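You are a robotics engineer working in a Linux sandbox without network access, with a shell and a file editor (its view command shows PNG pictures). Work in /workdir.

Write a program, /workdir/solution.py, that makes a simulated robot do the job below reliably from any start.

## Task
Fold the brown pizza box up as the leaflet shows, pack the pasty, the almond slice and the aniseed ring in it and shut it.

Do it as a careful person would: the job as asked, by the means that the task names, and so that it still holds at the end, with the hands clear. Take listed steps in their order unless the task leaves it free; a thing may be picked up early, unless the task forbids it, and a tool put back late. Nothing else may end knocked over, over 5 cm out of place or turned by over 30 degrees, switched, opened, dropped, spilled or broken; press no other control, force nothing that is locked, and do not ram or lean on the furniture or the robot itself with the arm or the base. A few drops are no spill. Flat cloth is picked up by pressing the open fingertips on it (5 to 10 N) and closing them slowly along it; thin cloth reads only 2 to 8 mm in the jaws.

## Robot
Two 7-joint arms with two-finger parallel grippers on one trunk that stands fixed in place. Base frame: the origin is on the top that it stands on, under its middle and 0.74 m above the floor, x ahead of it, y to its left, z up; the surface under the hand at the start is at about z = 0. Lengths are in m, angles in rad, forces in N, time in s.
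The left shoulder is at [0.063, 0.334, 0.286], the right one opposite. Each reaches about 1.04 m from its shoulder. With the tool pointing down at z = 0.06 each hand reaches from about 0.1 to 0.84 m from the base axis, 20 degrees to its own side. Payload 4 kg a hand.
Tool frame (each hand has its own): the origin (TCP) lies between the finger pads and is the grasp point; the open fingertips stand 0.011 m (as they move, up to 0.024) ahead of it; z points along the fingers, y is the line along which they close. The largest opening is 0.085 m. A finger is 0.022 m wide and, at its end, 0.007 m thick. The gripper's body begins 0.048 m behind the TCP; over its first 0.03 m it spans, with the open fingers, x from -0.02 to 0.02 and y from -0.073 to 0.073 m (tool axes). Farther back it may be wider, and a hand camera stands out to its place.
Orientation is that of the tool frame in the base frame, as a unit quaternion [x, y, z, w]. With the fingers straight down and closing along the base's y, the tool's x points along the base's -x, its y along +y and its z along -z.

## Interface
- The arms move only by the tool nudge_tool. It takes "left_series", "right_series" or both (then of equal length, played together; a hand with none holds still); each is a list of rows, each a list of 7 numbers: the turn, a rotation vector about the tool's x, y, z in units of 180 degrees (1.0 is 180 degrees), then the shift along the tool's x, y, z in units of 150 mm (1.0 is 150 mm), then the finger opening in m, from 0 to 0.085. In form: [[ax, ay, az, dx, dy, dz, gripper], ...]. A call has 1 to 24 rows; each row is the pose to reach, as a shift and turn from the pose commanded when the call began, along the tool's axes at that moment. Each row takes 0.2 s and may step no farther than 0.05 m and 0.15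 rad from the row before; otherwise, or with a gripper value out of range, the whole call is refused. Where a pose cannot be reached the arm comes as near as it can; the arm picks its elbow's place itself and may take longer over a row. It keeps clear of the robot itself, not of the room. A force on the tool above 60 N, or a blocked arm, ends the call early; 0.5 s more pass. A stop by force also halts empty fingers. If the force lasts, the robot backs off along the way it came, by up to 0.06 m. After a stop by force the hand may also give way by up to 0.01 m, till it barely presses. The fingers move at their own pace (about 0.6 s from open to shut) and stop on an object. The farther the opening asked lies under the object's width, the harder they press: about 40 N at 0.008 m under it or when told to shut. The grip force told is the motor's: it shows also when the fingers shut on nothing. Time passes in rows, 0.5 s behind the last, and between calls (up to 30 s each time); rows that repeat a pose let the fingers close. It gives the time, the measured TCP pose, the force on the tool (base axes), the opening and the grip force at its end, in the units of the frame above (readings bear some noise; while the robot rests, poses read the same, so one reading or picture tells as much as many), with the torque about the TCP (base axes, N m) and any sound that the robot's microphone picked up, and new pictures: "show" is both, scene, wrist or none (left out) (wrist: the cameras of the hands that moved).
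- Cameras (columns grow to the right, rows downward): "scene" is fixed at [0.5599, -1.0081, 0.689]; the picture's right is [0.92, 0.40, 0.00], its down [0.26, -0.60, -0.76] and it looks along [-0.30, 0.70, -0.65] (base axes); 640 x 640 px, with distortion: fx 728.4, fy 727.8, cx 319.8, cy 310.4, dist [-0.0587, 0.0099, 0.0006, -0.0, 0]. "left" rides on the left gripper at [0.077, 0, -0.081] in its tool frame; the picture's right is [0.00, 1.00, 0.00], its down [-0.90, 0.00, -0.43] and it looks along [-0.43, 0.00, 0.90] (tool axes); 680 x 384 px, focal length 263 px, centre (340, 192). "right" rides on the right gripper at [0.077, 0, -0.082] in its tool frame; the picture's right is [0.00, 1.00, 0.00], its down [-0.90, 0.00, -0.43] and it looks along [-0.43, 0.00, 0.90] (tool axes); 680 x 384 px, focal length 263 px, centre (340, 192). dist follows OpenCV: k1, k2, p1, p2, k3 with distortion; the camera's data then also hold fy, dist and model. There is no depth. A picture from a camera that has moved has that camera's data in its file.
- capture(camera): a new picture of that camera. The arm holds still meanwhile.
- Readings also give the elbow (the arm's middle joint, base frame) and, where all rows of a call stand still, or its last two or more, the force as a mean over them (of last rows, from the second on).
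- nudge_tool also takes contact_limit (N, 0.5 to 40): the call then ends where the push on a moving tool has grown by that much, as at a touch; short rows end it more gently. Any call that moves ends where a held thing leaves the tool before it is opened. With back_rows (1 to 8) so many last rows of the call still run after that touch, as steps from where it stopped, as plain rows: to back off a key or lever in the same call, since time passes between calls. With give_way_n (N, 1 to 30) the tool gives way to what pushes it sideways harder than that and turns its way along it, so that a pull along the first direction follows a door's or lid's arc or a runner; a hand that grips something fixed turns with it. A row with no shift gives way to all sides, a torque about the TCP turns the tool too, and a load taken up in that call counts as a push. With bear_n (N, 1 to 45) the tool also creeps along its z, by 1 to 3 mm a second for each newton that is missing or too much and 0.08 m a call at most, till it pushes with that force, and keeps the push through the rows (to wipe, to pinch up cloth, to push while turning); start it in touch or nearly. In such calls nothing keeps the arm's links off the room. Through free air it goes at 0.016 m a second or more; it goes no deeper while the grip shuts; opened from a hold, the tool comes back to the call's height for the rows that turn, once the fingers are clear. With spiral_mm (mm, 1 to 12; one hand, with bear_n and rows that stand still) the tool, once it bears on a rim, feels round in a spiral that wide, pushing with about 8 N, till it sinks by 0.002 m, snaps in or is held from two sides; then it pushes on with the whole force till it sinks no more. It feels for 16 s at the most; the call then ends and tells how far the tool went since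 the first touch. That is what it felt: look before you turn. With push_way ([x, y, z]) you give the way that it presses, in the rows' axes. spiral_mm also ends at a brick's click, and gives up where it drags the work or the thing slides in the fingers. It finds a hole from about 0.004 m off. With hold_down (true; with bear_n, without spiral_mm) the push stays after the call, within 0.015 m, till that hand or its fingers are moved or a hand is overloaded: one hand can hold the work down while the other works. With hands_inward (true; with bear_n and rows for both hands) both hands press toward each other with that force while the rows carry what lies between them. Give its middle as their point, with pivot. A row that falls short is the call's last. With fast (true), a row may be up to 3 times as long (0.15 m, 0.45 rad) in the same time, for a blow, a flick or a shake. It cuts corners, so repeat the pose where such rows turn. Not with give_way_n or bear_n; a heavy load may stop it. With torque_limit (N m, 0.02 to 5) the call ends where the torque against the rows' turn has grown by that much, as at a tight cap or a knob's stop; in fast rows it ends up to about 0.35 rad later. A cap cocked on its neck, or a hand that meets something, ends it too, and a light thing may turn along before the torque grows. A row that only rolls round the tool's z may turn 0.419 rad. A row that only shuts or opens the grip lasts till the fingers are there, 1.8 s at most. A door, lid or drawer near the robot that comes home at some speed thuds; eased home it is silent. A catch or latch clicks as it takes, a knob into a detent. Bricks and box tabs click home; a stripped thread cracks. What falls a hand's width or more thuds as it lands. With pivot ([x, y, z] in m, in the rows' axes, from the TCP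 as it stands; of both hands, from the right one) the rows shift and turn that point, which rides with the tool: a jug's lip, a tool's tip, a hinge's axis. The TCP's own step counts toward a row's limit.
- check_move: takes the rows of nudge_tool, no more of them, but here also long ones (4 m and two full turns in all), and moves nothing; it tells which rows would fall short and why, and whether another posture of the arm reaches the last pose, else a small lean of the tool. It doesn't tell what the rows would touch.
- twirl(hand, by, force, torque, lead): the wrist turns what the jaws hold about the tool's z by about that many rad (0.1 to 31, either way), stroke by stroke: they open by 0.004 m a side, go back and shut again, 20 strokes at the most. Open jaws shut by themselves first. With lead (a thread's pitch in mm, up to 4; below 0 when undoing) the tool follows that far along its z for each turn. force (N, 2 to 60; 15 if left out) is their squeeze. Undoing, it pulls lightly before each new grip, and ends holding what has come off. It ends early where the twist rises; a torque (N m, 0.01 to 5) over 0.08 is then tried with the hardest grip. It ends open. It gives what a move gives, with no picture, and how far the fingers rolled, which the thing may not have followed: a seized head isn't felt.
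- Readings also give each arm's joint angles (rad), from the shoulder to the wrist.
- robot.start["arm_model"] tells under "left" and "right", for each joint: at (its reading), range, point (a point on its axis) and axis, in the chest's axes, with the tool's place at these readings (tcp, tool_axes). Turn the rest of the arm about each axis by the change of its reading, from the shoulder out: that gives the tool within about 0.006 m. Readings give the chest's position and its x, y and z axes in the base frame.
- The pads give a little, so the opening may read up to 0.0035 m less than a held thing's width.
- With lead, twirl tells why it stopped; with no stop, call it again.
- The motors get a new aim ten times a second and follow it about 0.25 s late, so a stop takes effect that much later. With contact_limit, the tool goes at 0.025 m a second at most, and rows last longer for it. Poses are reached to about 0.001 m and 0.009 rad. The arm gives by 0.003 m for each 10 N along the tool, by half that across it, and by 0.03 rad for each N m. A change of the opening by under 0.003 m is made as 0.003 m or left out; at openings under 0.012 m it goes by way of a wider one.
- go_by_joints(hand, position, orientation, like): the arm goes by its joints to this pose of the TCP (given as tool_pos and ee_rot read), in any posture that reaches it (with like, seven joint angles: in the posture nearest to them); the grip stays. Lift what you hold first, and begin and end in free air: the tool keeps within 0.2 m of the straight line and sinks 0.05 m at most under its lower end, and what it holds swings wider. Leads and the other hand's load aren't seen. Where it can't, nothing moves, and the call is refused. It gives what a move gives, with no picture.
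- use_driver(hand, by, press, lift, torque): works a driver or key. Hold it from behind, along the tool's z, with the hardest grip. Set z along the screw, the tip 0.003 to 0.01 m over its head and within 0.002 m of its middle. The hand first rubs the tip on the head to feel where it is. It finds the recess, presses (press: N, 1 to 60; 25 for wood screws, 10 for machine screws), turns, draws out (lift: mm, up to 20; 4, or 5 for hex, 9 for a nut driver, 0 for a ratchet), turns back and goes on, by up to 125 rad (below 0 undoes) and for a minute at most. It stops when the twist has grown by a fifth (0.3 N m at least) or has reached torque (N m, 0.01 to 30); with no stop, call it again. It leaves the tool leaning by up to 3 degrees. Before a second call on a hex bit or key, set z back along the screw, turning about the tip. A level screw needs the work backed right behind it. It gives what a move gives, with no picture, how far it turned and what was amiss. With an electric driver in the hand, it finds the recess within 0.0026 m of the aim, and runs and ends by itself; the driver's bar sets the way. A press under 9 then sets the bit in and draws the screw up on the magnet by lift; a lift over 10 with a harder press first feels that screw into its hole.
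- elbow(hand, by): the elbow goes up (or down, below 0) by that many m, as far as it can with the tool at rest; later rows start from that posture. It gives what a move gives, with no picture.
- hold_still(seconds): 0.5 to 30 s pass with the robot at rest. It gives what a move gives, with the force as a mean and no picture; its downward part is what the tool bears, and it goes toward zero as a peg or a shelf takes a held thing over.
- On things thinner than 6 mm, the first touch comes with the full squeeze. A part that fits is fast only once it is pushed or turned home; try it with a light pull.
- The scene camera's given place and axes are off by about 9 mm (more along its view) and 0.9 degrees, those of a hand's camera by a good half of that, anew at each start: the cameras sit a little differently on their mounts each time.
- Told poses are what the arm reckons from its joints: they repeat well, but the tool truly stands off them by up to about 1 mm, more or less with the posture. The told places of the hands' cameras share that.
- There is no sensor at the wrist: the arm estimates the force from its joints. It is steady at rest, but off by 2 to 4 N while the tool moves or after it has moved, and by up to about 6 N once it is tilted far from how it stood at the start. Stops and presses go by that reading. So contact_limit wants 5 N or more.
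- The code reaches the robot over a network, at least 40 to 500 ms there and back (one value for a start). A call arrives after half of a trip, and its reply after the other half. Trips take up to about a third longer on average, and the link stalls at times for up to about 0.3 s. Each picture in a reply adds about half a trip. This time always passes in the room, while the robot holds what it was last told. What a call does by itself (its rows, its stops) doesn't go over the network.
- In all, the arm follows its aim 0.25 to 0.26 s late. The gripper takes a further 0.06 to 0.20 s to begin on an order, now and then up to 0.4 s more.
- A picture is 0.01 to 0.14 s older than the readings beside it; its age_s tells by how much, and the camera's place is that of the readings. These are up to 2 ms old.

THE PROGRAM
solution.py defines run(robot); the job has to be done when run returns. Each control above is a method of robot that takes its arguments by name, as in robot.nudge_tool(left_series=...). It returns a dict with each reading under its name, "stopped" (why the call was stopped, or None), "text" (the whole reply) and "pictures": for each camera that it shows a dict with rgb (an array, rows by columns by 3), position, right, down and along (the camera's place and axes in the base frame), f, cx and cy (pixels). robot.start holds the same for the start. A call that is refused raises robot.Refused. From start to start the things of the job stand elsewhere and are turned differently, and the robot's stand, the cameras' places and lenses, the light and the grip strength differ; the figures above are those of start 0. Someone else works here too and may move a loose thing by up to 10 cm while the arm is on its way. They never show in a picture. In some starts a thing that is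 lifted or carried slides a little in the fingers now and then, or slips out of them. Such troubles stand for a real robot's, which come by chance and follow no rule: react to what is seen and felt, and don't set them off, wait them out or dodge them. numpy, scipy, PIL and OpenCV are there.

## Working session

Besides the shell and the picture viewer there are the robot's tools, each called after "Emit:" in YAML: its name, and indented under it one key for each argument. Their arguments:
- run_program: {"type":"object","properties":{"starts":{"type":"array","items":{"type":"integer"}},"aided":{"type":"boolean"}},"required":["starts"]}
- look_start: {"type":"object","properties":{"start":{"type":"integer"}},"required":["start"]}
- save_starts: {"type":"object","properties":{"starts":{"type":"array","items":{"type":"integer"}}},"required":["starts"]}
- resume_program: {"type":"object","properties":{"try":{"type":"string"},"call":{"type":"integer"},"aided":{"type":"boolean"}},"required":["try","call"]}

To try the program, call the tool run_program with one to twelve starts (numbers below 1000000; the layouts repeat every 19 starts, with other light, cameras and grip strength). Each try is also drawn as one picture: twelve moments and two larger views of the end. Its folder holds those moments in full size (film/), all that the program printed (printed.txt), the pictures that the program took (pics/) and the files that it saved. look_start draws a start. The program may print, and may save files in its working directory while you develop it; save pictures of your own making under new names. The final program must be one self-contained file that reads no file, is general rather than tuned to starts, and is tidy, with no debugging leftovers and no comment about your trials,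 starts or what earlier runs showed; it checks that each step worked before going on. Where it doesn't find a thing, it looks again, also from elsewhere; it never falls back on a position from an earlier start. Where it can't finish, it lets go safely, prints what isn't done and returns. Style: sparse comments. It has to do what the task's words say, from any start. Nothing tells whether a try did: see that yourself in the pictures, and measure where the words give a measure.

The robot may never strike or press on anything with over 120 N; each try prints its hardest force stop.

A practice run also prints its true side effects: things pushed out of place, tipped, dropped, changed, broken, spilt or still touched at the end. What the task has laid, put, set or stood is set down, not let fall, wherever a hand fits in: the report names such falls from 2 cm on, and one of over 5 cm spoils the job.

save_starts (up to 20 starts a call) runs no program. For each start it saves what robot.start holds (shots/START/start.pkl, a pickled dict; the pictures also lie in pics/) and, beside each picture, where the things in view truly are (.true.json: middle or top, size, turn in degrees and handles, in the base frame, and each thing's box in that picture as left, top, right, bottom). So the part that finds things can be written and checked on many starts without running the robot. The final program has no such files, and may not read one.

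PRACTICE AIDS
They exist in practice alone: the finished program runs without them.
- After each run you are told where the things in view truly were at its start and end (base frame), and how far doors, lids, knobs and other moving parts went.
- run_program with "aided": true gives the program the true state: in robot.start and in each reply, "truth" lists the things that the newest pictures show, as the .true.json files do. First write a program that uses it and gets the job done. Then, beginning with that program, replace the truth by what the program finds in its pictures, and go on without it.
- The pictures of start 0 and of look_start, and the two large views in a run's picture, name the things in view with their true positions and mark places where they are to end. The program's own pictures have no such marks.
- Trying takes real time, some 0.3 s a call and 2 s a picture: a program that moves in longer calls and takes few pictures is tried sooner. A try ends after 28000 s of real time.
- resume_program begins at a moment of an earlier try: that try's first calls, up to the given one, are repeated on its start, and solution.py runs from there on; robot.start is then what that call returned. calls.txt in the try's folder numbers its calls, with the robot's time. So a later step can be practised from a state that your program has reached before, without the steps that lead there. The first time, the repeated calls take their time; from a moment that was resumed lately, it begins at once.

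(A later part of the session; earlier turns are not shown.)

```bash
cd /workdir && cat src/40_moves.py src/45_steps.py
```

```text
# ---------------------------------------------------------------- moves, in the box's frame

Way = namedtuple('Way', 'pose gap force at pause check', defaults=[np.zeros(3), np.zeros(3), 0, None])
Move = namedtuple('Move', 'ways merit')
EASY = 24


def touch(at, axes, gap=0, spot=(0, 0), force=(0, 0, 0), pause=0):
    """A waypoint: a spot of the fingertips is at a point and pushes there with a force."""
    at = np.array(at, float)
    pose = pose_of(at - axes @ [*spot, tip_length(gap)], axes)
    return Way(pose, gap, np.array(force, float), at, pause)


def felt(way):
    """The waypoints that follow are shifted to where this touch truly is."""
    return way._replace(check='touch')


def enforced(way):
    """The waypoints that follow make up for what the hand falls short here."""
    return way._replace(check='place')


def squeezed(way):
    """The fingers shut here for as long as the card gives."""
    return way._replace(check='grip', gap=0)


def moved(way, frame):
    return way._replace(pose=frame @ way.pose, force=frame[:3, :3] @ way.force,
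                        at=carried(frame, way.at[None])[0])


def corner(axes, toward, thickness=7):
    """The spot of the shut fingers that stands out farthest in a direction."""
    return np.sign(np.round(toward @ axes[:, :2], 3)) * [11, thickness]


def pad(axes, side, distance):
    """The lowest spot of a fingertip at a distance from the hand's middle."""
    return corner(axes, -Z)[0], np.sign(side @ axes[:, 1]) * distance


def hold(at, axes, force):
    spot = corner(axes, -Z)
    return ([touch((*at, z), axes, 0, spot) for z in (75, 9)]
            + [touch((*at, 2.5), axes, 0, spot, part * force) for part in (0, 0.3, 0.65, 1)])


def holds(middle, spread, force):
    return [Move(hold(middle + spread * ray(toward), down(toward + roll, tilt, toward), force), EASY)
            for toward in range(0, 360, 30) for tilt in (20, 38) for roll in (180, 0, 90, -90)]


def crease(name, width, along, roll, lean, top, last_push, pause):
    """Lifts a panel by its edge and bends it past upright, since it springs back."""
    outward = PANELS[name].outward
    heading = np.degrees(np.arctan2(outward[1], outward[0]))
    hinge = PANELS[name].hinge + along * abs(np.cross(Z, outward))
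    clear = 105 if PANELS[name].parent == 'lid' else 65

    def finger(where, force=(0, 0), tilt=5, pause=0):
        axes = down(heading + roll, tilt, heading) @ turn(Y, lean)
        return touch(hinge + where[0] * outward + where[1] * Z, axes, 60, pad(axes, outward, 30),
                     force[0] * outward + force[1] * Z, pause)

    def lifting(angle, pause=0):
        force = -15 * ray(angle) + min(210 / width, 0.45 * angle) * ray(angle + 90)
        return finger(width * ray(angle) + (0, 0.3), force, pause=pause)

    def pushing(angle):
        return finger((width * cos(angle) + 1.4 * sin(angle), max(0.5, width * (sin(angle) - 0.25))),
                      (-7.5, 0))

    def bending(angle, push, pause=0):
        return finger((width - 8) * ray(angle) + 1.4 * ray(angle - 90) + (0, 1.4),
                      push * ray(angle + 90), 0, pause)

    return [finger((width + 10, clear)), finger((width + 8, 8)), felt(finger((width + 7, 0), (0, -7))),
            finger((width + 6, 0), (0, -1)), finger((width + 1, 0), (0, -1)), finger((width, 0), (-7, -1)),
            *[felt(finger((width, 0), (-15, 0)))] * 2,
            *map(lifting, (4, 10, 18, 28, 40)), lifting(50, 1),
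            finger((width, 21)), finger((width + 9, 10)), finger((width + 7, 0.5)),
            *map(pushing, (15, 30, 44, 56, 70, 85)),
            *(bending(angle, 8.5) for angle in range(95, top - 10, 13)),
            bending(top - 6, (8.5 + last_push) / 2), enforced(bending(top, last_push)),
            bending(top, last_push, pause), bending(top - 15, 4), bending(min(110, top - 20), 2),
            finger((20, 28), tilt=0), finger((20, clear), tilt=0)]


def creases(name, width, spots, *bend):
    return [Move(crease(name, width, along, roll, lean, *bend), EASY - 0.7 * abs(lean))
            for lean in (0, 12, -12, 24, -24) for along in spots for roll in (90, -90)]


def tuck_ear(side, end, axes):
    """The shut fingers swing an ear of an upright side inward."""
    fingers = np.array([(x, y, -z) for z in range(0, 36, 5) for x in (-11, 11)
                        for y in np.array([-1, 1]) * min(12, 7 + z / 2)]) @ axes.T
    height = 10 - fingers[:, 2].min()
    fingers = fingers[fingers[:, 2] + height < 36]

    def swung(angle, outside=0, above=0, pause=0):
        along = np.array([-side * sin(angle), end * cos(angle), 0])
        ahead = np.array([-side * cos(angle), -end * sin(angle), 0])
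        at = (side * (HALF_WIDTH + outside), end * 88.2, height + above)
        return touch(at + 30 * along - (1.4 + (fingers @ ahead).max()) * ahead, axes, pause=pause)

    return [swung(0, 36, 50), swung(0, 36), *map(swung, range(0, 150, 21)), swung(150, pause=5),
            swung(110), swung(80), swung(70, 0, 50)]


def ear_tucks(side, end):
    leans = [(0, 0)] + [(tilt, toward) for tilt in (12, 25) for toward in range(0, 360, 45)]
    return [Move(tuck_ear(side, end, down(roll, tilt, toward)), EASY - 0.3 * tilt)
            for tilt, toward in leans for roll in (90, -90, 0, 180)]


def front_point(wall, roll, length):
    """A point on the outside of the inner wall, as distance to the front and height."""
    rim = min(max(roll / 2, roll - 11), np.interp(roll, [150, 180], [97, 90]))
    return ((HALF_DEPTH, 1.4) + WALL * ray(wall) + RIM * ray(wall + rim)
            + length * ray(wall + roll) + 1.4 * ray(wall + roll - 90))


def roll_front(along, camera_side, lean):
    """Raises the front wall and rolls the inner wall over the ears, down to its slots."""
    def finger(where, distance, gap, tilt, force=(0, 0), pause=0):
        axes = down(camera_side, tilt, -90) @ turn(Y, lean)
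        return touch((along, -where[0], where[1]), axes, gap, pad(axes, Y, distance),
                     (0, -force[0], force[1]), pause)

    def outer(where, force=(0, 0)):
        return finger(where, -22.5, 45, 5, force)

    def lifting(wall, roll, push, lift):
        return outer(front_point(wall, roll, 35) + (0, 0.2), lift * ray(wall + 90) - push * ray(wall))

    def knuckle(where, gap=0, force=(0, 0)):
        return finger(where, gap / 2 + 7, gap, 15, force)

    def bending(roll, gap=0):
        where = front_point(92, roll, np.interp(roll, [20, 70], [22, 29]))
        return knuckle(where, gap, 6 * ray(182 + roll))

    def pinching(roll, outer_pad=93):
        where, tilt = front_point(90, roll, 23.5), np.interp(roll, [110, 180], [15, 0])
        gap = (outer_pad - where[0]) / cos(tilt)
        return finger(where, gap / 2, gap, tilt, (0, -8 * sin(roll)))

    def astride(height, gap, pause=0):
        return finger((93, height), -gap / 2, gap, 0, pause=pause)

    return [outer((181, 65)), outer((180, 8)), felt(outer((179, 0), (0, -7))), outer((178, 0), (0, -1)),
            outer((174, 0), (0, -1)), outer((171.5, 0), (-5, -1)), felt(outer((171.5, 0), (-9, 0))),
            lifting(2, 3, 9, 0.3), lifting(6, 9, 9, 1),
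            *(lifting(wall, 19, 9, 1.5) for wall in (11, 19, 28, 38, 48, 58, 66)),
            lifting(52, 10, 5, 0.7), lifting(36, 2, 0, 0), outer((170, 48)), outer((185, 70)),
            knuckle((182, 66)), knuckle((178, 30)),
            *(knuckle(front_point(wall, roll, 36.5) + (2, -15), 0, 2.5 * ray(wall + 90))
              for wall, roll in ((32, 2), (44, 5), (56, 8), (68, 10), (80, 10), (90, 12))),
            *map(bending, (22, 34, 46, 58)), *(bending(70, gap) for gap in range(0, 37, 4)),
            pinching(80, 100), pinching(90, 97), pinching(100, 94), *map(pinching, (110, 125, 140, 150)),
            astride(14, 24, 0.2), astride(11, 28, 0.4), astride(5, 28, 0.4), astride(5, 22),
            squeezed(astride(5, 15, 2)), finger((87, 6), 0, 30, 0, pause=0.6),
            finger((98, 8), 0, 60, 0, pause=0.6), finger((98, 80), 0, 60, 0)]


def press_rim(axes):
    """Pushes the rolled wall down until its tabs click into the floor."""
    spot = corner(axes, -Z) / 2
    return [touch((0, -86.5, z), axes, 0, spot, -push * Z, pause) for z, push, pause in (
        (75, 0, 0), (46, 0, 0), (41, 5, 0.5), (41, 12, 0.3), (41, 20, 0.3), (41, 30, 1),
        (41, 15, 0), (41, 0, 0), (100, 0, 0))]


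def lid_point(wall, lid, length, inward=0):
    """A point of the lid, at a length from its crease and some way toward its inner face."""
    return np.array([0, *((HALF_DEPTH, 1.4) + WALL * ray(wall) + length * ray(wall + lid)
                          + inward * ray(wall + lid + 90))])


def prise_lid(along, camera_side, lean):
    """Lifts the flat lid by its edge, so that it stays far enough up for the fingers."""
    axes = down(camera_side, 5, 90) @ turn(Y, lean)

    def finger(y, z, force=(0, 0)):
        return touch((along, y, z), axes, 50, pad(axes, Y, 25), (0, *force))

    def lifting(wall, lid, push=7, pause=0):
        _, y, z = lid_point(wall, lid, LID + FLAP)
        return finger(y, z - 1.4, ray(wall + lid + 90) - push * ray(wall + lid))._replace(pause=pause)

    return [finger(344, 65), finger(342, 8), felt(finger(340, 0, (0, -7))), finger(339, 0, (0, -1)),
            finger(333, 0, (0, -1)), felt(finger(331.7, 0, (-7, 0))),
            *(lifting(*folds) for folds in ((1, 1), (3, 3), (6, 6), (10, 12), (12, 20), (12, 28),
                                            (12, 34, 7, 2), (9, 25), (5, 18), (1, 13), (1, 12, 0))),
            finger(340, 45), finger(340, 110)]


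def raise_lid(wall, lid, end, camera_side, lean, pause):
    """Stands the lid up by its end, then pushes the back wall upright from behind."""
    def tilted(tilt):
        return turn(X, -tilt) @ turn(Y, lean) @ down(camera_side)

    def lifting(wall, lid, push=0, beyond=0, above=0):
        axes = tilted(np.interp(wall + lid, [30, 80], [20, 44]))
        at = lid_point(wall, lid, end, -1.4) + 22 * axes[:, 2] + (0, beyond, above)
        return touch(at, axes, 0, corner(axes, -Y, 12), (0, *-push * ray(wall + lid)))

    def behind(wall, lid, length, push=0, pause=0):
        axes = tilted(44)
        return touch(lid_point(wall, lid, length, -1.4), axes, 0, corner(axes, -Y),
                     (0, *push * ray(wall + 100)), pause)

    return [lifting(wall, lid, 0, 20, 50), lifting(wall, lid, 0, 20), lifting(wall, lid, 2),
            *(lifting(*folds) for folds in np.linspace((wall, lid, 3), (12, 62, 0), 8)[1:]),
            behind(8, 77, end - 25), behind(6, 79, 90), behind(8, 72, 25),
            behind(20, 66, 22, 3), behind(35, 58, 20, 5), behind(50, 52, 20, 5), behind(65, 48, 20, 5),
            behind(78, 46, 20, 5), behind(93, 44, 20, 6, pause),
            behind(70, 40, 20), behind(50, 35, 20), behind(30, 30, 20), behind(10, 35, 50),
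            touch((0, 270, 150), tilted(25))]


def lay_back(wall, lid, axes):
    """Presses the raised lid down to the table again."""
    def pressing(part, length=178, above=1.4, pause=0):
        return touch(lid_point(wall * part, lid * part, length, above), axes, 0, corner(axes, Y),
                     pause=pause)

    return [pressing(1, 240, 25), pressing(1, 178, 25), *map(pressing, (1, 0.8, 0.6, 0.4, 0.2)),
            pressing(0.1, pause=2), pressing(0.3), pressing(0.3, 178, 60)]


def carry_lid(side, wall, lid, wing, camera_side, tilt):
    """One hand's half of bringing the lid forward with its wings pressed in."""
    def on_wing(wall, lid, wing, push=0, outside=0, above=0):
        axes = (turn(X, tilt + np.interp(wall + lid, [95, 122], [0, 30])) @ turn(Y, 16 * side)
                @ down(camera_side))
        at = lid_point(wall, lid, 141, 24 * sin(wing)) + (side * (83.4 + 28 * cos(wing) + outside), 0, above)
        return touch(at, axes, 0, corner(axes, -side * X), -side * push * X)

    return [on_wing(wall, lid, wing, 0, 25, 60), on_wing(wall, lid, wing, 0, 20),
            *(on_wing(wall, lid, *tuck) for tuck in np.linspace((wing, 0), (92, 7), 6)),
            *(on_wing(*folds, 92, 7) for folds in np.linspace((wall, lid), (58, 37), 5)[1:]),
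            *(on_wing(*folds, 92, 7) for folds in ((67, 42), (76, 46), (83, 50), (90, 55), (90, 60))),
            on_wing(90, 60, 90, 4), on_wing(90, 60, 85, 0, 3), on_wing(90, 60, 85, 0, 25, 20)]


def press_lid(axes):
    def pressing(lid, push=0, pause=0):
        return touch(lid_point(90, lid, 128, -1.4), axes, 0, corner(axes, -Z), -push * Z, pause)

    return [touch((0, -5, 165), axes), *map(pressing, (55, 65, 75, 82)), pressing(90, 2),
            pressing(90, 10, 7), pressing(90), pressing(80), touch((0, -30, 150), axes)]


def grip_wall(at, axes):
    spot = corner(axes, -Z)[0], 0
    return [touch((*at, 70), axes, 24, spot), touch((*at, 16), axes, 24, spot)]


# ---------------------------------------------------------------- the leaflet's steps

# One hand makes one of the moves, the other one of the helps. The box passes through the stages,
# and afterwards the sums of the named folds have to lie in the wanted ranges.
Step = namedtuple('Step', 'name moves helps stages wanted clicks', defaults=[0])
SIDES = {1: 'right', -1: 'left'}
HINGED_LID = ('back wall', 'lid')
WINGS = [('right wing',), ('left wing',)]
ROLLED = dict.fromkeys(['front wall', 'rim', 'inner wall', 'right front ear', 'left front ear',
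                        'right side', 'left side'], 90)


def floor_holds(*force):
    return holds((0, 0), (25, 50), np.array(force, float))


def lid_holds():
    return holds((0, 215), (35, 40), -42 * Z)


def fold_side(side, folds):
    name, ears = SIDES[side] + ' side', {f'{SIDES[side]} {end} ear': -35 for end in ('front', 'back')}
    return Step('fold up the ' + name, creases(name, 36.5, (0, -25, 25, -50, 50), 153, 18, 7),
                floor_holds(7 * side, 0, -35), [folds | {name: 90} | ears], {(name,): (80, 105)})


def fold_ear(side, end, folds):
    name = SIDES[side] + (' back ear' if end > 0 else ' front ear')
    return Step('turn in the ' + name, ear_tucks(side, end), floor_holds(0, 0, -22),
                [folds | {name: 86}], {(name,): (55, 125)})


def fold_front(folds):
    moves = [Move(roll_front(0, camera_side, lean), EASY - abs(lean))
             for lean in (0, 10, -10, 18, -18) for camera_side in (0, 180)]
    return Step('roll in the front wall', moves, floor_holds(0, -3, -35),
                [folds | {'front wall': 60}, folds | ROLLED], {('front wall',): (75, 110)})


def lock_front(folds):
    moves = [Move(press_rim(down(camera_side) @ turn(Y, lean)), EASY - abs(lean) / 2)
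             for lean in (0, 15, -15, 30, -30) for camera_side in (0, 180)]
    return Step('click the tabs home', moves, floor_holds(0, 0, -15), [folds | ROLLED], {}, clicks=2)


def loosen_lid(folds):
    moves = [Move(prise_lid(along, camera_side, lean), EASY - 0.7 * abs(lean))
             for lean in (0, 12, -12, 24, -24) for along in (0, 35, -35) for camera_side in (0, 180)]
    return Step('lift the lid off the table', moves, floor_holds(0, 0, -25),
                [folds | {'lid': 45}, folds | {'back wall': 1, 'lid': 13}], {HINGED_LID: (7.5, 90)})


def fold_back_wall(folds):
    last = folds.get('flap', 0) > 45
    moves = [Move(raise_lid(folds['back wall'], folds['lid'], LID + (1.4 if last else FLAP),
                            camera_side, lean, 7 if last else 1), EASY - abs(lean) / 4)
             for lean in (0, 25, -25) for camera_side in (0, 180, 90)]
    stages = [folds | dict(zip(HINGED_LID, angles)) for angles in ((0, 30), (0, 60), (90, 45), (38, 35))]
    return Step('fold up the back wall', moves, floor_holds(0, 0, -25), stages,
                {('back wall',): (22, 90), HINGED_LID: (50, 110)})


def lay_lid_back(folds):
    moves = [Move(lay_back(folds['back wall'], folds['lid'], turn(X, -tilt) @ turn(Y, lean) @ down(roll)),
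                  EASY) for tilt in (0, 20) for lean in (0, 25, -25) for roll in (0, 180, -90)]
    return Step('lay the lid back', moves, floor_holds(0, 0, -25),
                [folds, folds | {'back wall': 3, 'lid': 13}], {HINGED_LID: (0, 28)})


def fold_wing(side, folds):
    name = SIDES[side] + ' wing'
    return Step('crease the ' + name, creases(name, 28.5, (265, 228, 190), 100, 9, 0.5), lid_holds(),
                [folds | {name: 53}], {(name,): (30, 110)})


def fold_flap(folds):
    return Step('fold in the flap', creases('flap', FLAP, (0, -35, 35), 160, 9, 6), lid_holds(),
                [folds | {'flap': 94}], {('flap',): (80, 120)})


def reach_in(folds):
    moves = [Move([touch((*food.slot[:2], z), down(-90), 60) for food in FOODS for z in (75, 7)], EASY)]
    return Step('reach into the box', moves, [], [folds], {})


def lower_lid(folds):
    moves, helps = ([Move(carry_lid(side, folds['back wall'], folds['lid'], folds[name + ' wing'],
                                    camera_side, tilt), EASY - abs(tilt + 15) / 8)
                     for tilt in (-15, 0, -30, 15, -45, 28, -60) for camera_side in (0, 180)]
                    for side, name in SIDES.items())
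    stages = [folds | {'back wall': 60, 'lid': 40},
              folds | {'back wall': 82, 'lid': 69, 'right wing': 87, 'left wing': 87}]
    return Step('lead the wings into the box', moves, helps, stages,
                {HINGED_LID: (132, 190)} | dict.fromkeys(WINGS, (70, 120)))


def shut_lid(folds):
    leans = [(0, 0)] + [(tilt, toward) for tilt in (18, 35) for toward in range(0, 181, 45)]
    moves = [Move(press_lid(down(roll, tilt, toward)), EASY - tilt / 10)
             for tilt, toward in leans for roll in (0, 90, 180, -90)]
    return Step('press the lid shut', moves, [], [folds | {'back wall': 90, 'lid': 91}],
                {HINGED_LID: (177, 190)})


# The steps within a list may be taken in any order.
FOLDING = [[partial(fold_side, side) for side in SIDES],
           [partial(fold_ear, side, end) for end in (1, -1) for side in SIDES],
           [fold_front], [lock_front], [loosen_lid], [fold_back_wall], [lay_lid_back],
           [partial(fold_wing, side) for side in SIDES] + [fold_flap], [fold_back_wall]]
SHUTTING = [[lower_lid], [shut_lid]]
```

```bash
cd /workdir && cat src/50_plan.py src/60_see.py
```

```text
# ---------------------------------------------------------------- planning

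Part = namedtuple('Part', 'arm ways joints number', defaults=[0])
GRIP_ON_TABLE = 1300  # N mm; a greater twist turns the held box


class Room:
    """The table and what stands on it."""

    def __init__(self, table, board, leaflet):
        self.table, self.board, self.leaflet = table, board, leaflet
        self.edges = spatial.ConvexHull(table).equations
        heading = leaflet[2] + wrap(cv2.minAreaRect(np.float32(table))[2] - leaflet[2], 45)
        back = max((table @ ray(heading + 90)).max(), leaflet[:2] @ ray(heading + 90) + 96)
        self.wall = Solid(on_table([*(back + 500) * ray(heading + 90), heading]), (3000, 500, 3000))

    @property
    def things(self):
        return [board_solid(self.board), leaflet_solid(self.leaflet), self.wall]

    @property
    def solids(self):
        return self.things + ROBOT_BODY

    def inside(self, points):
        """How far points lie inside the table's edge."""
        return -(points[..., :2] @ self.edges[:, :2].T + self.edges[:, 2]).max(-1)


def key_ways(ways):
    """The few waypoints that span a move."""
    marks = np.array([np.r_[way.at, way.at - HAND * way.pose[:3, 2]] for way in ways])
    keys = [int(marks[:, 2].argmin())]
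    while (distance := norm(marks[:, None] - marks[keys]).min(1)).max() > 45:
        keys.append(int(distance.argmax()))
    return [ways[i] for i in keys]


def move_room(arm, move, frames, room):
    """How many mm an arm has to spare in a move, for each pose of the box."""
    spare = np.full(len(frames), move.merit, np.float32)
    for way in key_ways(move.ways):
        fit = np.flatnonzero(spare > 0)
        if not fit.size:
            break
        joints, left = arm.posture(frames[fit] @ way.pose)
        if way.at[2] < 1:
            left = np.minimum(left, room.inside(carried(frames[fit], way.at[None])[:, 0]) - 8)
        if (near := left > 0).any():
            left[near] = np.minimum(left[near], clearance(*arm.balls(joints[near], way.gap), room.solids))
        spare[fit] = np.minimum(spare[fit], left)
    return spare


def holds_still(ways):
    return ways[-1].force.any()


def hands_apart(step):
    """The room between the hands for each pair of a move and a help."""
    def balls(ways):
        centres, radii = zip(*(hand_balls(way.pose, way.gap) for way in ways))
        return np.array(centres), radii[0]

    if not holds_still(step.helps[0].ways):
        helps = [balls(move.ways) for move in step.helps]
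        return np.array([[apart(own, other).min() for other in helps]
                         for own in (balls(move.ways) for move in step.moves)])
    held = balls([move.ways[-1] for move in step.helps])
    pressed = dict.fromkeys(HINGED_LID, 0) if step.helps[0].ways[-1].at[1] > HALF_DEPTH else {}
    raised = [solid for folds in step.stages for solid in box_solids(folds | pressed) if solid.pose[2, 3] > 8]
    free = 3 * clearance(*held, raised) + 6
    pivots = np.array([move.ways[-1].at for move in step.helps])
    twists = [np.max([abs(np.cross(way.at - pivots, way.force)[:, 2]) for way in move.ways], 0) for move in step.moves]
    return np.array([np.min([free, (GRIP_ON_TABLE - twist) / 20,
                             *(apart(held, hand_balls(way.pose, way.gap)) for way in key_ways(move.ways))], 0)
                     for move, twist in zip(step.moves, twists)])


def step_room(step, arms, frames, room):
    """The room for a step by working arm, move, help and pose of the box."""
    points = np.vstack([box_edges(folds) for folds in step.stages])
    card = np.float32(2 * clearance(carried(frames, points[points[:, 2] > 6]), 0, room.solids) + 4)
    between = np.float32(hands_apart(step) if step.helps else np.full((len(step.moves), 1), EASY))
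    spare = np.zeros((2, *between.shape, len(frames)), np.float32)
    for i, arm in enumerate(arms):
        moves = np.minimum([move_room(arm, move, frames, room) for move in step.moves], card)
        fit = moves.max(0) > 0
        for j in np.flatnonzero(between.max(0) > 0):
            helps = move_room(arms[1 - i], step.helps[j], frames[fit], room) if step.helps else EASY
            spare[i, :, j][:, fit] = np.minimum(np.minimum(moves[:, fit], helps), between[:, j, None])
    return spare


def trace(arm, ways, frame, solids):
    """An arm's part in a step, its balls along the way, and the room that it truly has."""
    poses = [frame @ way.pose for way in ways]
    passed = arm.follow(arm.posture(poses[0])[0], poses)
    centres, radii = zip(*(arm.balls(joints, way.gap) for joints, way in zip(passed, ways)))
    balls = np.array(centres), radii[0]
    return Part(arm, ways, passed[0]), balls, np.minimum(joint_room(passed), clearance(*balls, solids))


def plan_step(step, arms, frame, room, least):
    """The parts of the arms in a step, or None where it leaves too little room."""
    def travel(arm, moves):
        firsts = frame @ np.array([move.ways[0].pose for move in moves] or [np.eye(4)])
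        return abs(arm.posture(firsts)[0] - arm.joints).max(1) * bool(moves)

    @cache
    def traced(i, helping, k):
        part, *rest = trace(arms[i], (step.helps if helping else step.moves)[k].ways, frame, room.solids)
        return part._replace(number=k), *rest

    spare = step_room(step, arms, frame[None], room)[..., 0]
    cost = 1.5 * np.array([travel(arms[i], step.moves)[:, None] + travel(arms[1 - i], step.helps) for i in (0, 1)])
    best, plan = -np.inf, None
    for i, m, h in sorted(np.argwhere(spare >= least).tolist(), key=lambda at: (cost - spare)[tuple(at)]):
        if spare[i, m, h] - cost[i, m, h] <= best:
            break
        parts, balls, left = zip(*[traced(i, False, m)] + [traced(1 - i, True, h) for _ in step.helps[:1]])
        left = min(spare[i, m, h], *map(min, left))
        if step.helps:
            others = balls[1][0][[0, -1], None] if holds_still(parts[1].ways) else balls[1][0]
            left = min(left, apart(balls[0], (others, balls[1][1])).min() + 3)
        if left >= least - 3 and left - cost[i, m, h] > best:
            best, plan = left - cost[i, m, h], parts
    return plan


def slides_from(place, folds, room):
    """A grid of places, the cost of sliding the box to each, and each one's forerunner."""
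    grid = grid_around(place, (420, 750, 96), (15, 15, 6))
    places = grid.reshape(-1, 3)
    start, points = len(places) // 2, box_edges(folds)
    spare = room.inside(places) - 90
    for some in np.array_split(np.union1d(np.flatnonzero(spare > 0), start), 20):
        moved = carried(on_table(places[some]), points)
        spare[some] = np.min([spare[some], clearance(moved, 0, room.things),
                              clearance(moved[:, points[:, 2] > 6], -5, ROBOT_BODY)], axis=0)
    free = spare >= min(3, spare[start])
    toll = 1 + np.maximum(12 - spare, 0) / 2
    number = np.pad(np.where(free, np.arange(len(places)), -1).reshape(grid.shape[:3]), 1, constant_values=-1)
    links = np.hstack([[number.ravel(), np.roll(number, shift, (0, 1, 2)).ravel()]
                       for shift in itertools.product((-1, 0, 1), repeat=3) if shift > (0, 0, 0)])
    a, b = links[:, links.min(0) >= 0]
    lengths = norm((places[a] - places[b]) * [1, 1, 2.5]) * (toll[a] + toll[b]) / 2
    cost, before = sparse.csgraph.dijkstra(sparse.csr_matrix((lengths, (a, b)), (len(places),) * 2),
                                           False, start, True)
    return places, np.where(spare > 5, cost, np.inf), before


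def way_to(end, before):
    way = [end]
    while before[way[-1]] >= 0:
        way.append(before[way[-1]])
    return way[::-1]


def plan_slide(groups, place, folds, arms, room, least):
    """The way to a place with room for as many of the next steps as can be, or None."""
    places, cost, before = slides_from(place, folds, room)
    chance = np.random.default_rng(0).random(len(cost))
    picks = np.argsort(chance * (60 + cost) ** 1.5)[:min(1500, np.isfinite(cost).sum())]
    done, tightest = np.zeros(len(picks)), np.full(len(picks), float(EASY))
    alive, firsts = np.arange(len(picks)), [make(folds) for make in groups[0]]
    for group in groups:
        if not alive.size:
            break
        whole = np.ones(len(alive), bool)
        for make in group:
            step = make(folds)
            folds = step.stages[-1]
            spare = step_room(step, arms, on_table(places[picks[alive]]), room).max((0, 1, 2))
            fit = spare >= least
            done[alive[fit]] += 1
            tightest[alive[fit]] = np.minimum(tightest[alive], spare)[fit]
            whole &= fit
        alive = alive[whole]
    for i in np.argsort(np.where(done > 0, cost[picks] / 80 - tightest - 4 * done, np.inf))[:12]:
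        if done[i] and any(plan_step(step, arms, on_table(places[picks[i]]), room, least) for step in firsts):
            return places[way_to(picks[i], before)]
    return None


def free_slot(food, packed):
    """The spot nearest to a pastry's own at which it and the fingers have room in the box."""
    spots = grid_around((0, 4, 90), (60, 60, 90), (2, 2, 90)).reshape(-1, 3)
    points = carried(on_table(spots), np.vstack([food.outline(0), rectangle(11, food.width / 2 + 15, 9, 12)]))
    taken = [Solid(on_table(spot), (*other.outline(0).max(0)[:2], 50)) for other, spot in packed.items()]
    spare = np.minimum(clearance(points, 0, taken), 79 - abs(points[..., :2] - (0, 4)).max((1, 2)))
    return spots[(40 * np.minimum(spare, 3) - norm(spots - food.slot)).argmax()]


def plan_carry(food, place, level, slot, frame, arms, solids):
    """An arm's way from above a pastry down to it, low over the wall and down to its slot."""
    def hand(at, height):
        axes = down(at[2]) @ turn(Y, lean)
        return touch((*at[:2], height), axes, food.width, (0, 0))

    best, plan = 2, None
    vias = carried(frame, np.array([(0, -60, 0), (170, -40, 0), (-170, -40, 0), (0, -190, 0), (240, 60, 0),
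                                    (-240, 60, 0)]))
    for lean, arm in itertools.product((0, 12, -12, 24, -24), arms):
        low = 3 + 11 * sin(abs(lean))
        grips = [place + (0, 0, angle) for angle in food.turns]
        joints, spare = arm.posture(np.array([hand(grip, level + low).pose for grip in grips]))
        for i, via, flip in itertools.product(np.argsort(abs(joints[:, 6])), vias, (0, 1)):
            if spare[i] <= best:
                continue
            twist = wrap(wrap(slot[2] - grips[i][2], 90) + 180 * flip)
            middle, end = np.r_[via[:2], grips[i][2] + twist / 2], np.r_[slot[:2], grips[i][2] + twist]
            ways = [hand(grips[i], 75), hand(grips[i], level + low),
                    *(hand(at, 48 + low) for at in [*np.linspace(grips[i], middle, 5), end]),
                    hand(end, CARD + low + 1), hand(end, 75)]
            part, _, left = trace(arm, ways, np.eye(4), solids)
            if left.min() > best:
                best, plan = left.min(), part
            if best > 14:
                return plan
    return plan


def plan_route(arm, goal, gap, solids, other):
    """Joint targets that take an arm to a posture through free air, or None."""
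    def room_at(joints):
        balls = arm.balls(joints, gap)
        return np.minimum(clearance(*balls, solids), apart(balls, other))

    ends = np.array([arm.joints, goal])
    lifted = np.vstack([arm.posture(shifted(arm.links(ends)[2], rise * Z), ends)[0] for rise in (60, 140, 260)])
    random = np.random.default_rng(0)
    mixed = ends[0] + random.random((120, 7)) * (ends[1] - ends[0]) + random.normal(
        [0, -0.25, 0, 0, 0, 0, 0], [0.3, 0.25, 0, 0.35, 0.1, 0.4, 0.1], (120, 7))
    nodes = np.vstack([lifted, arm.rest, mixed])
    nodes = np.vstack([ends, nodes[np.minimum(joint_room(nodes), room_at(nodes)) > 15]])
    needed = np.minimum(room_at(nodes) - 2, 15)
    spans = abs(nodes[:, None] - nodes).max(-1) + 0.5
    while len(way := way_to(1, sparse.csgraph.dijkstra(spans, False, 0, True)[1])) > 1:
        for a, b in zip(way, way[1:]):
            if room_at(np.linspace(nodes[a], nodes[b], int(25 * spans[a, b]))).min() < min(needed[[a, b]]):
                spans[a, b] = spans[b, a] = 0
                break
        else:
            return nodes[way[1:]]
    return None


# ---------------------------------------------------------------- seeing

TABLE_COLOUR = np.float32([75, 100, 125])


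class View:
    """A picture, sorted by colour, and where it was taken from."""

    def __init__(self, camera, picture, mounts):
        self.camera, self.mounts = camera, mounts
        self.told = pose_of(np.array(picture['position']) * 1000,
                            np.column_stack([picture[axis] for axis in ('right', 'down', 'along')]))
        self.focal = np.array([picture['f'], picture.get('fy', picture['f'])])
        self.centre = np.array([picture['cx'], picture['cy']]) - 0.5
        self.distortion = picture.get('dist')
        colours = np.float32(picture['rgb']) + 6
        bluish = (colours[..., 2] > 1.25 * colours[..., 0]) & (colours[..., 1] > 40)
        if bluish.mean() > 0.005:
            colours *= TABLE_COLOUR / np.median(colours[bluish], axis=0)
        red, green, blue = np.moveaxis(colours, -1, 0)
        self.warmth, self.light = (red - blue) / (red + blue), (red + green + blue) / 3
        warmth, light = (cv2.GaussianBlur(image, (0, 0), 0.8) for image in (self.warmth, self.light))
        self.blue, self.brown = (light > 30) & (warmth < -0.12), (light > 30) & (warmth > 0.11)
        self.card = self.brown & (warmth < 0.27)
        self.white = (light > 110) & (abs(warmth) < 0.09)
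        self.crust = np.interp(warmth, [0.24, 0.31], [0, 1]) * np.interp(warmth * light, [18, 40], [0, 1])
        self.icing = np.interp(abs(warmth - 0.02), [0.07, 0.14], [1, 0]) * np.interp(light, [80, 140], [0, 1])

    @property
    def pose(self):
        mount = self.mounts[self.camera]
        return self.told @ pose_of(mount[:3], Rotation.from_rotvec(np.radians(mount[3:])).as_matrix())

    def pixels(self, points):
        pose = self.pose
        local = (points - pose[:3, 3]) @ pose[:3, :3]
        slope = np.clip(local[..., :2] / np.maximum(local[..., 2:], 1), -8, 8)
        if self.distortion is not None:
            k1, k2, p1, p2, k3 = self.distortion
            square = np.minimum((slope ** 2).sum(-1, keepdims=True), 1)
            slope = (slope * (1 + square * (k1 + square * (k2 + square * k3)) + 2 * slope @ [[p2], [p1]])
                     + square * [p2, p1])
        return slope * self.focal + self.centre

    def cover(self, bodies):
        """The pixels covered by convex bodies, each given by its corners."""
        mask = np.zeros(self.warmth.shape, np.uint8)
        for corners in bodies:
            cv2.fillConvexPoly(mask, cv2.convexHull(np.int32(16 * self.pixels(corners))), 1, shift=4)
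        return mask > 0

    def card_on_table(self, room):
        """The card-coloured pixels that have nothing but the bare table behind them."""
        rows, columns = np.nonzero(self.card)
        rays = np.c_[(np.c_[columns, rows] - self.centre) / self.focal, np.ones(len(rows))] @ self.pose[:3, :3].T
        ground = self.pose[:3, 3] + rays * self.pose[2, 3] / np.maximum(-rays[:, 2:], 0.01)
        mask = np.zeros_like(self.card)
        mask[rows, columns] = room.inside(ground) > 15
        return mask & ~self.cover(solid_corners(solid, 8) for solid in room.things[:2])


def sample(image, pixels, order=0):
    return ndimage.map_coordinates(image, [pixels[..., 1], pixels[..., 0]], np.float32, order)


def grid_around(place, reach, steps):
    axes = [centre + step * np.arange(-(far // step), far // step + 1)
            for centre, far, step in zip(place, reach, steps)]
    return np.stack(np.meshgrid(*axes, indexing='ij'), -1)


def search(place, reach, probes):
    """The place where the points that go with a thing collect the most from their images."""
    reach = np.array(reach, float)
    steps = reach / 18
    while steps[0] > 0.2:
        places = grid_around(place, reach, steps).reshape(-1, 3)
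        scores = np.concatenate([
            sum(sample(image, view.pixels(carried(on_table(some), points))).mean(1)
                for view, image, points in probes)
            for some in np.array_split(places, len(places) // 4000 + 1)])
        best = places[scores >= scores.max() - 1e-6]
        place, reach, steps = best[norm(best - np.median(best, 0)).argmin()], steps * 1.7, steps / 3
    return place, scores.max()


def box_cover(view, place, folds):
    return view.cover(carried(on_table(place), corners) for corners in box_corners(folds).values())


def search_box(views, near, reach, folds):
    corners = box_corners(folds)
    card = np.vstack([0.8 * c[:len(c) // 2] + 0.2 * c.mean(0) for c in corners.values()])
    hull = cv2.convexHull(np.float32(np.vstack(list(corners.values()))[:, :2]))[:, 0]
    beside = np.array([[*(p + 28 * p / norm(p)), 0] for a, b in zip(hull, np.roll(hull, 1, 0))
                       for p in np.linspace(a, b, int(norm(b - a) / 50) + 1, endpoint=False)])
    return search(near, reach, [probe for view in views for probe in (
        (view, 1.0 * view.card - view.blue, card), (view, 1.0 * view.blue - view.card, beside))])[0]


def search_board(views, near, reach, place, folds):
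    probes = []
    for view in views:
        box = box_cover(view, place, folds)
        wood, ground = 1.0 * (view.brown & ~box), 1.0 * (view.blue | box & view.brown)
        probes += [(view, wood - ground - view.white, rectangle(52, 124, 12, 30)),
                   (view, ground - wood, rectangle(65, 138, 6, 30))]
    return search(near, (reach, reach, 90), probes)


def search_food(views, food, near, reach, level):
    """Where a pastry lies at a level near a point, or None."""
    probes = [(view, sign * getattr(view, food.colour), food.outline(-sign * margin) + level * Z)
              for view in views for sign in (1, -1) for margin in (2, 7)]
    place, score = search((*near[:2], 0), (reach, reach, 180), probes)
    return place if score > 1.2 * len(views) else None


def search_room(views, place):
    """The table's outline, the board and the leaflet, seen round the flat blank."""
    cells = grid_around(place * [1, 1, 0], (1200, 1200, 0), (6, 6, 1))[:, :, 0]
    votes = sum(sample(1.0 * view.blue - view.brown, view.pixels(cells)) for view in views if view.camera != 'scene')
    blue = ndimage.binary_opening(votes > 0, iterations=3)
    patches = ndimage.label(blue | (norm(cells[..., :2] - place[:2]) < 250))[0]
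    top = cells[blue & (patches == patches[len(cells) // 2, len(cells) // 2])]
    if len(top) < 3000:
        return None
    table = cv2.approxPolyDP(cv2.convexHull(np.float32(top[:, :2])), 6, True)[:, 0]
    face = leaflet_solid((0, 0, 0)).pose @ pose_of(-100 * Y, turn(X, 90))
    probes = []
    for view in views:
        ground = 1.0 * (view.blue | box_cover(view, place, {}) & view.brown)
        probes += [(view, view.white - 2 * ground, carried(face, rectangle(200, 138, 0, 50))),
                   (view, ground - view.white / 2, carried(face, rectangle(220, 158, 0, 50)))]
    leaflet, leaflet_score = search(place, (600, 600, 180), probes)
    board, board_score = search_board(views, place, 600, place, {})
    return Room(np.float64(table), board, leaflet) if min(board_score, leaflet_score) > 0.8 else None


def outline_marks(view, place, folds, reach):
    """Points of the box's silhouette, each with the card's edge seen near it and its normal."""
    poses = {name: on_table(place) @ pose for name, pose in panel_poses(folds).items()}
    bodies = {name: carried(pose, prism(PANELS[name].outline, CARD)) for name, pose in poses.items()}
    covered = view.cover(bodies.values())
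    offsets = np.arange(-reach - 2.5, reach + 3, 0.5)
    marks = []
    for name, pose in poses.items():
        eye = (view.pose[:3, 3] - pose[:3, 3]) @ pose[:3, :3]
        outline = PANELS[name].outline
        for a, b in zip(outline, np.roll(outline, -1, 0)):
            count, along = int(norm(b - a) / 4) - 1, np.r_[b - a, 0] / norm(b - a)
            if count < 1:
                continue
            facing = (eye[:2] - a) @ [along[1], -along[0]] > 0
            points = np.c_[np.linspace(a, b, count + 2)[1:-1], np.full(count, CARD * (facing != (eye[2] > 0)))]
            pixels = view.pixels(carried(pose, points))
            normals = (view.pixels(carried(pose, points + along)) - pixels)[:, ::-1] * [1, -1]
            outward = np.sign(((pixels - view.pixels(bodies[name].mean(0))) * normals).sum(1))
            normals *= (outward / (norm(normals) + 1e-9))[:, None]
            line = pixels[:, None] + offsets[:, None] * normals[:, None]
            warmth = sample(view.warmth, line, 1)
            fall = (warmth[:, 4:-6] - warmth[:, 6:-4]) * (
                sample(view.brown, line[:, :-10]) * sample(view.blue, line[:, 10:]))
            for i in np.flatnonzero((fall.max(1) > 0.06) & (sample(covered, pixels + 3.5 * normals) == 0)):
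                k = fall[i].argmax()
                ramp = warmth[i, k:k + 11]
                share = np.clip((ramp - ramp[-1]) / max(ramp[0] - ramp[-1], 0.1), 0, 1)
                marks.append((name, points[i], line[i, k] + (share.sum() - 0.5) / 2 * normals[i], normals[i]))
    return marks


def fit_box(views, place, folds, doubts, cameras=(), reaches=(12, 6, 3)):
    """Fits the place, the doubtful folds and the named cameras' mounts to the box's outline.

    Gives the place, the folds and the doubt that is left about the place.
    """
    mounts, order = views[0].mounts, list(PANELS)
    guess = np.r_[place, [folds.get(name, 0) for name in doubts], np.zeros(6 * len(cameras))]
    spread = np.r_[20, 20, 10, list(doubts.values()), [5, 5, 5, 0.6, 0.6, 0.6] * len(cameras)]

    def unpack(values):
        mounts.update(zip(cameras, values[3 + len(doubts):].reshape(-1, 6)))
        return values[:3], {**folds, **dict(zip(doubts, values[3:]))}

    def misses(values):
        place, folds = unpack(values)
        poses = on_table(place) @ np.array(list(panel_poses(folds).values()))
        miss = np.concatenate([[]] + [
            ((view.pixels(carried(poses[panels], points[:, None])[:, 0]) - edges) * normals).sum(1)
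            for view, panels, points, edges, normals in found])
        return np.r_[np.sign(miss) * np.sqrt(np.log1p((4 * miss / reach) ** 2)), (values - guess) / spread]

    values = guess
    for reach in reaches:
        found = []
        for view in views:
            if marks := outline_marks(view, *unpack(values), reach):
                names, *rest = zip(*marks)
                found.append((view, [order.index(name) for name in names], *map(np.array, rest)))
        result = optimize.least_squares(misses, values, x_scale=spread, max_nfev=25, ftol=1e-4)
        values = result.x
    left = np.sqrt(np.diag(np.linalg.inv(result.jac.T @ result.jac)))
    return *unpack(values), max(left[0], left[1], 3 * left[2])


def scan_folds(views, place, folds, groups, room):
    """Tries groups of folds over their whole range, for what covers the card and no table."""
    evidence = [1.0 * view.card_on_table(room) - view.blue for view in views]
    for names in [*groups] * min(len(groups), 2):
        ranges = [range(0, 91, 15) if name == 'back wall' else range(-42 if 'ear' in name else 0, 120, 6)
                  for name in names]
        angles = np.array([[folds[name] for name in names], *itertools.product(*ranges)])
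        scores = np.array([sum(image[box_cover(view, place, folds | dict(zip(names, some)))].sum()
                               for view, image in zip(views, evidence)) for some in angles])
        bias = (2 + 0.0003 * np.ptp(scores)) * norm(angles - angles[0])
        folds = folds | dict(zip(names, angles[(scores - bias).argmax()]))
    return folds


def misfit(views, place, folds, room=None):
    """The table seen within the box's outline and the card seen beside it, as a share of the box."""
    wrong = right = 0
    for view in views:
        covered = box_cover(view, place, folds)
        right += view.brown[covered].sum()
        wrong += view.blue[ndimage.binary_erosion(covered, iterations=4)].sum()
        if room:
            wrong += view.card_on_table(room)[~ndimage.binary_dilation(covered, iterations=4)].sum()
    return wrong / right if right else np.inf
```

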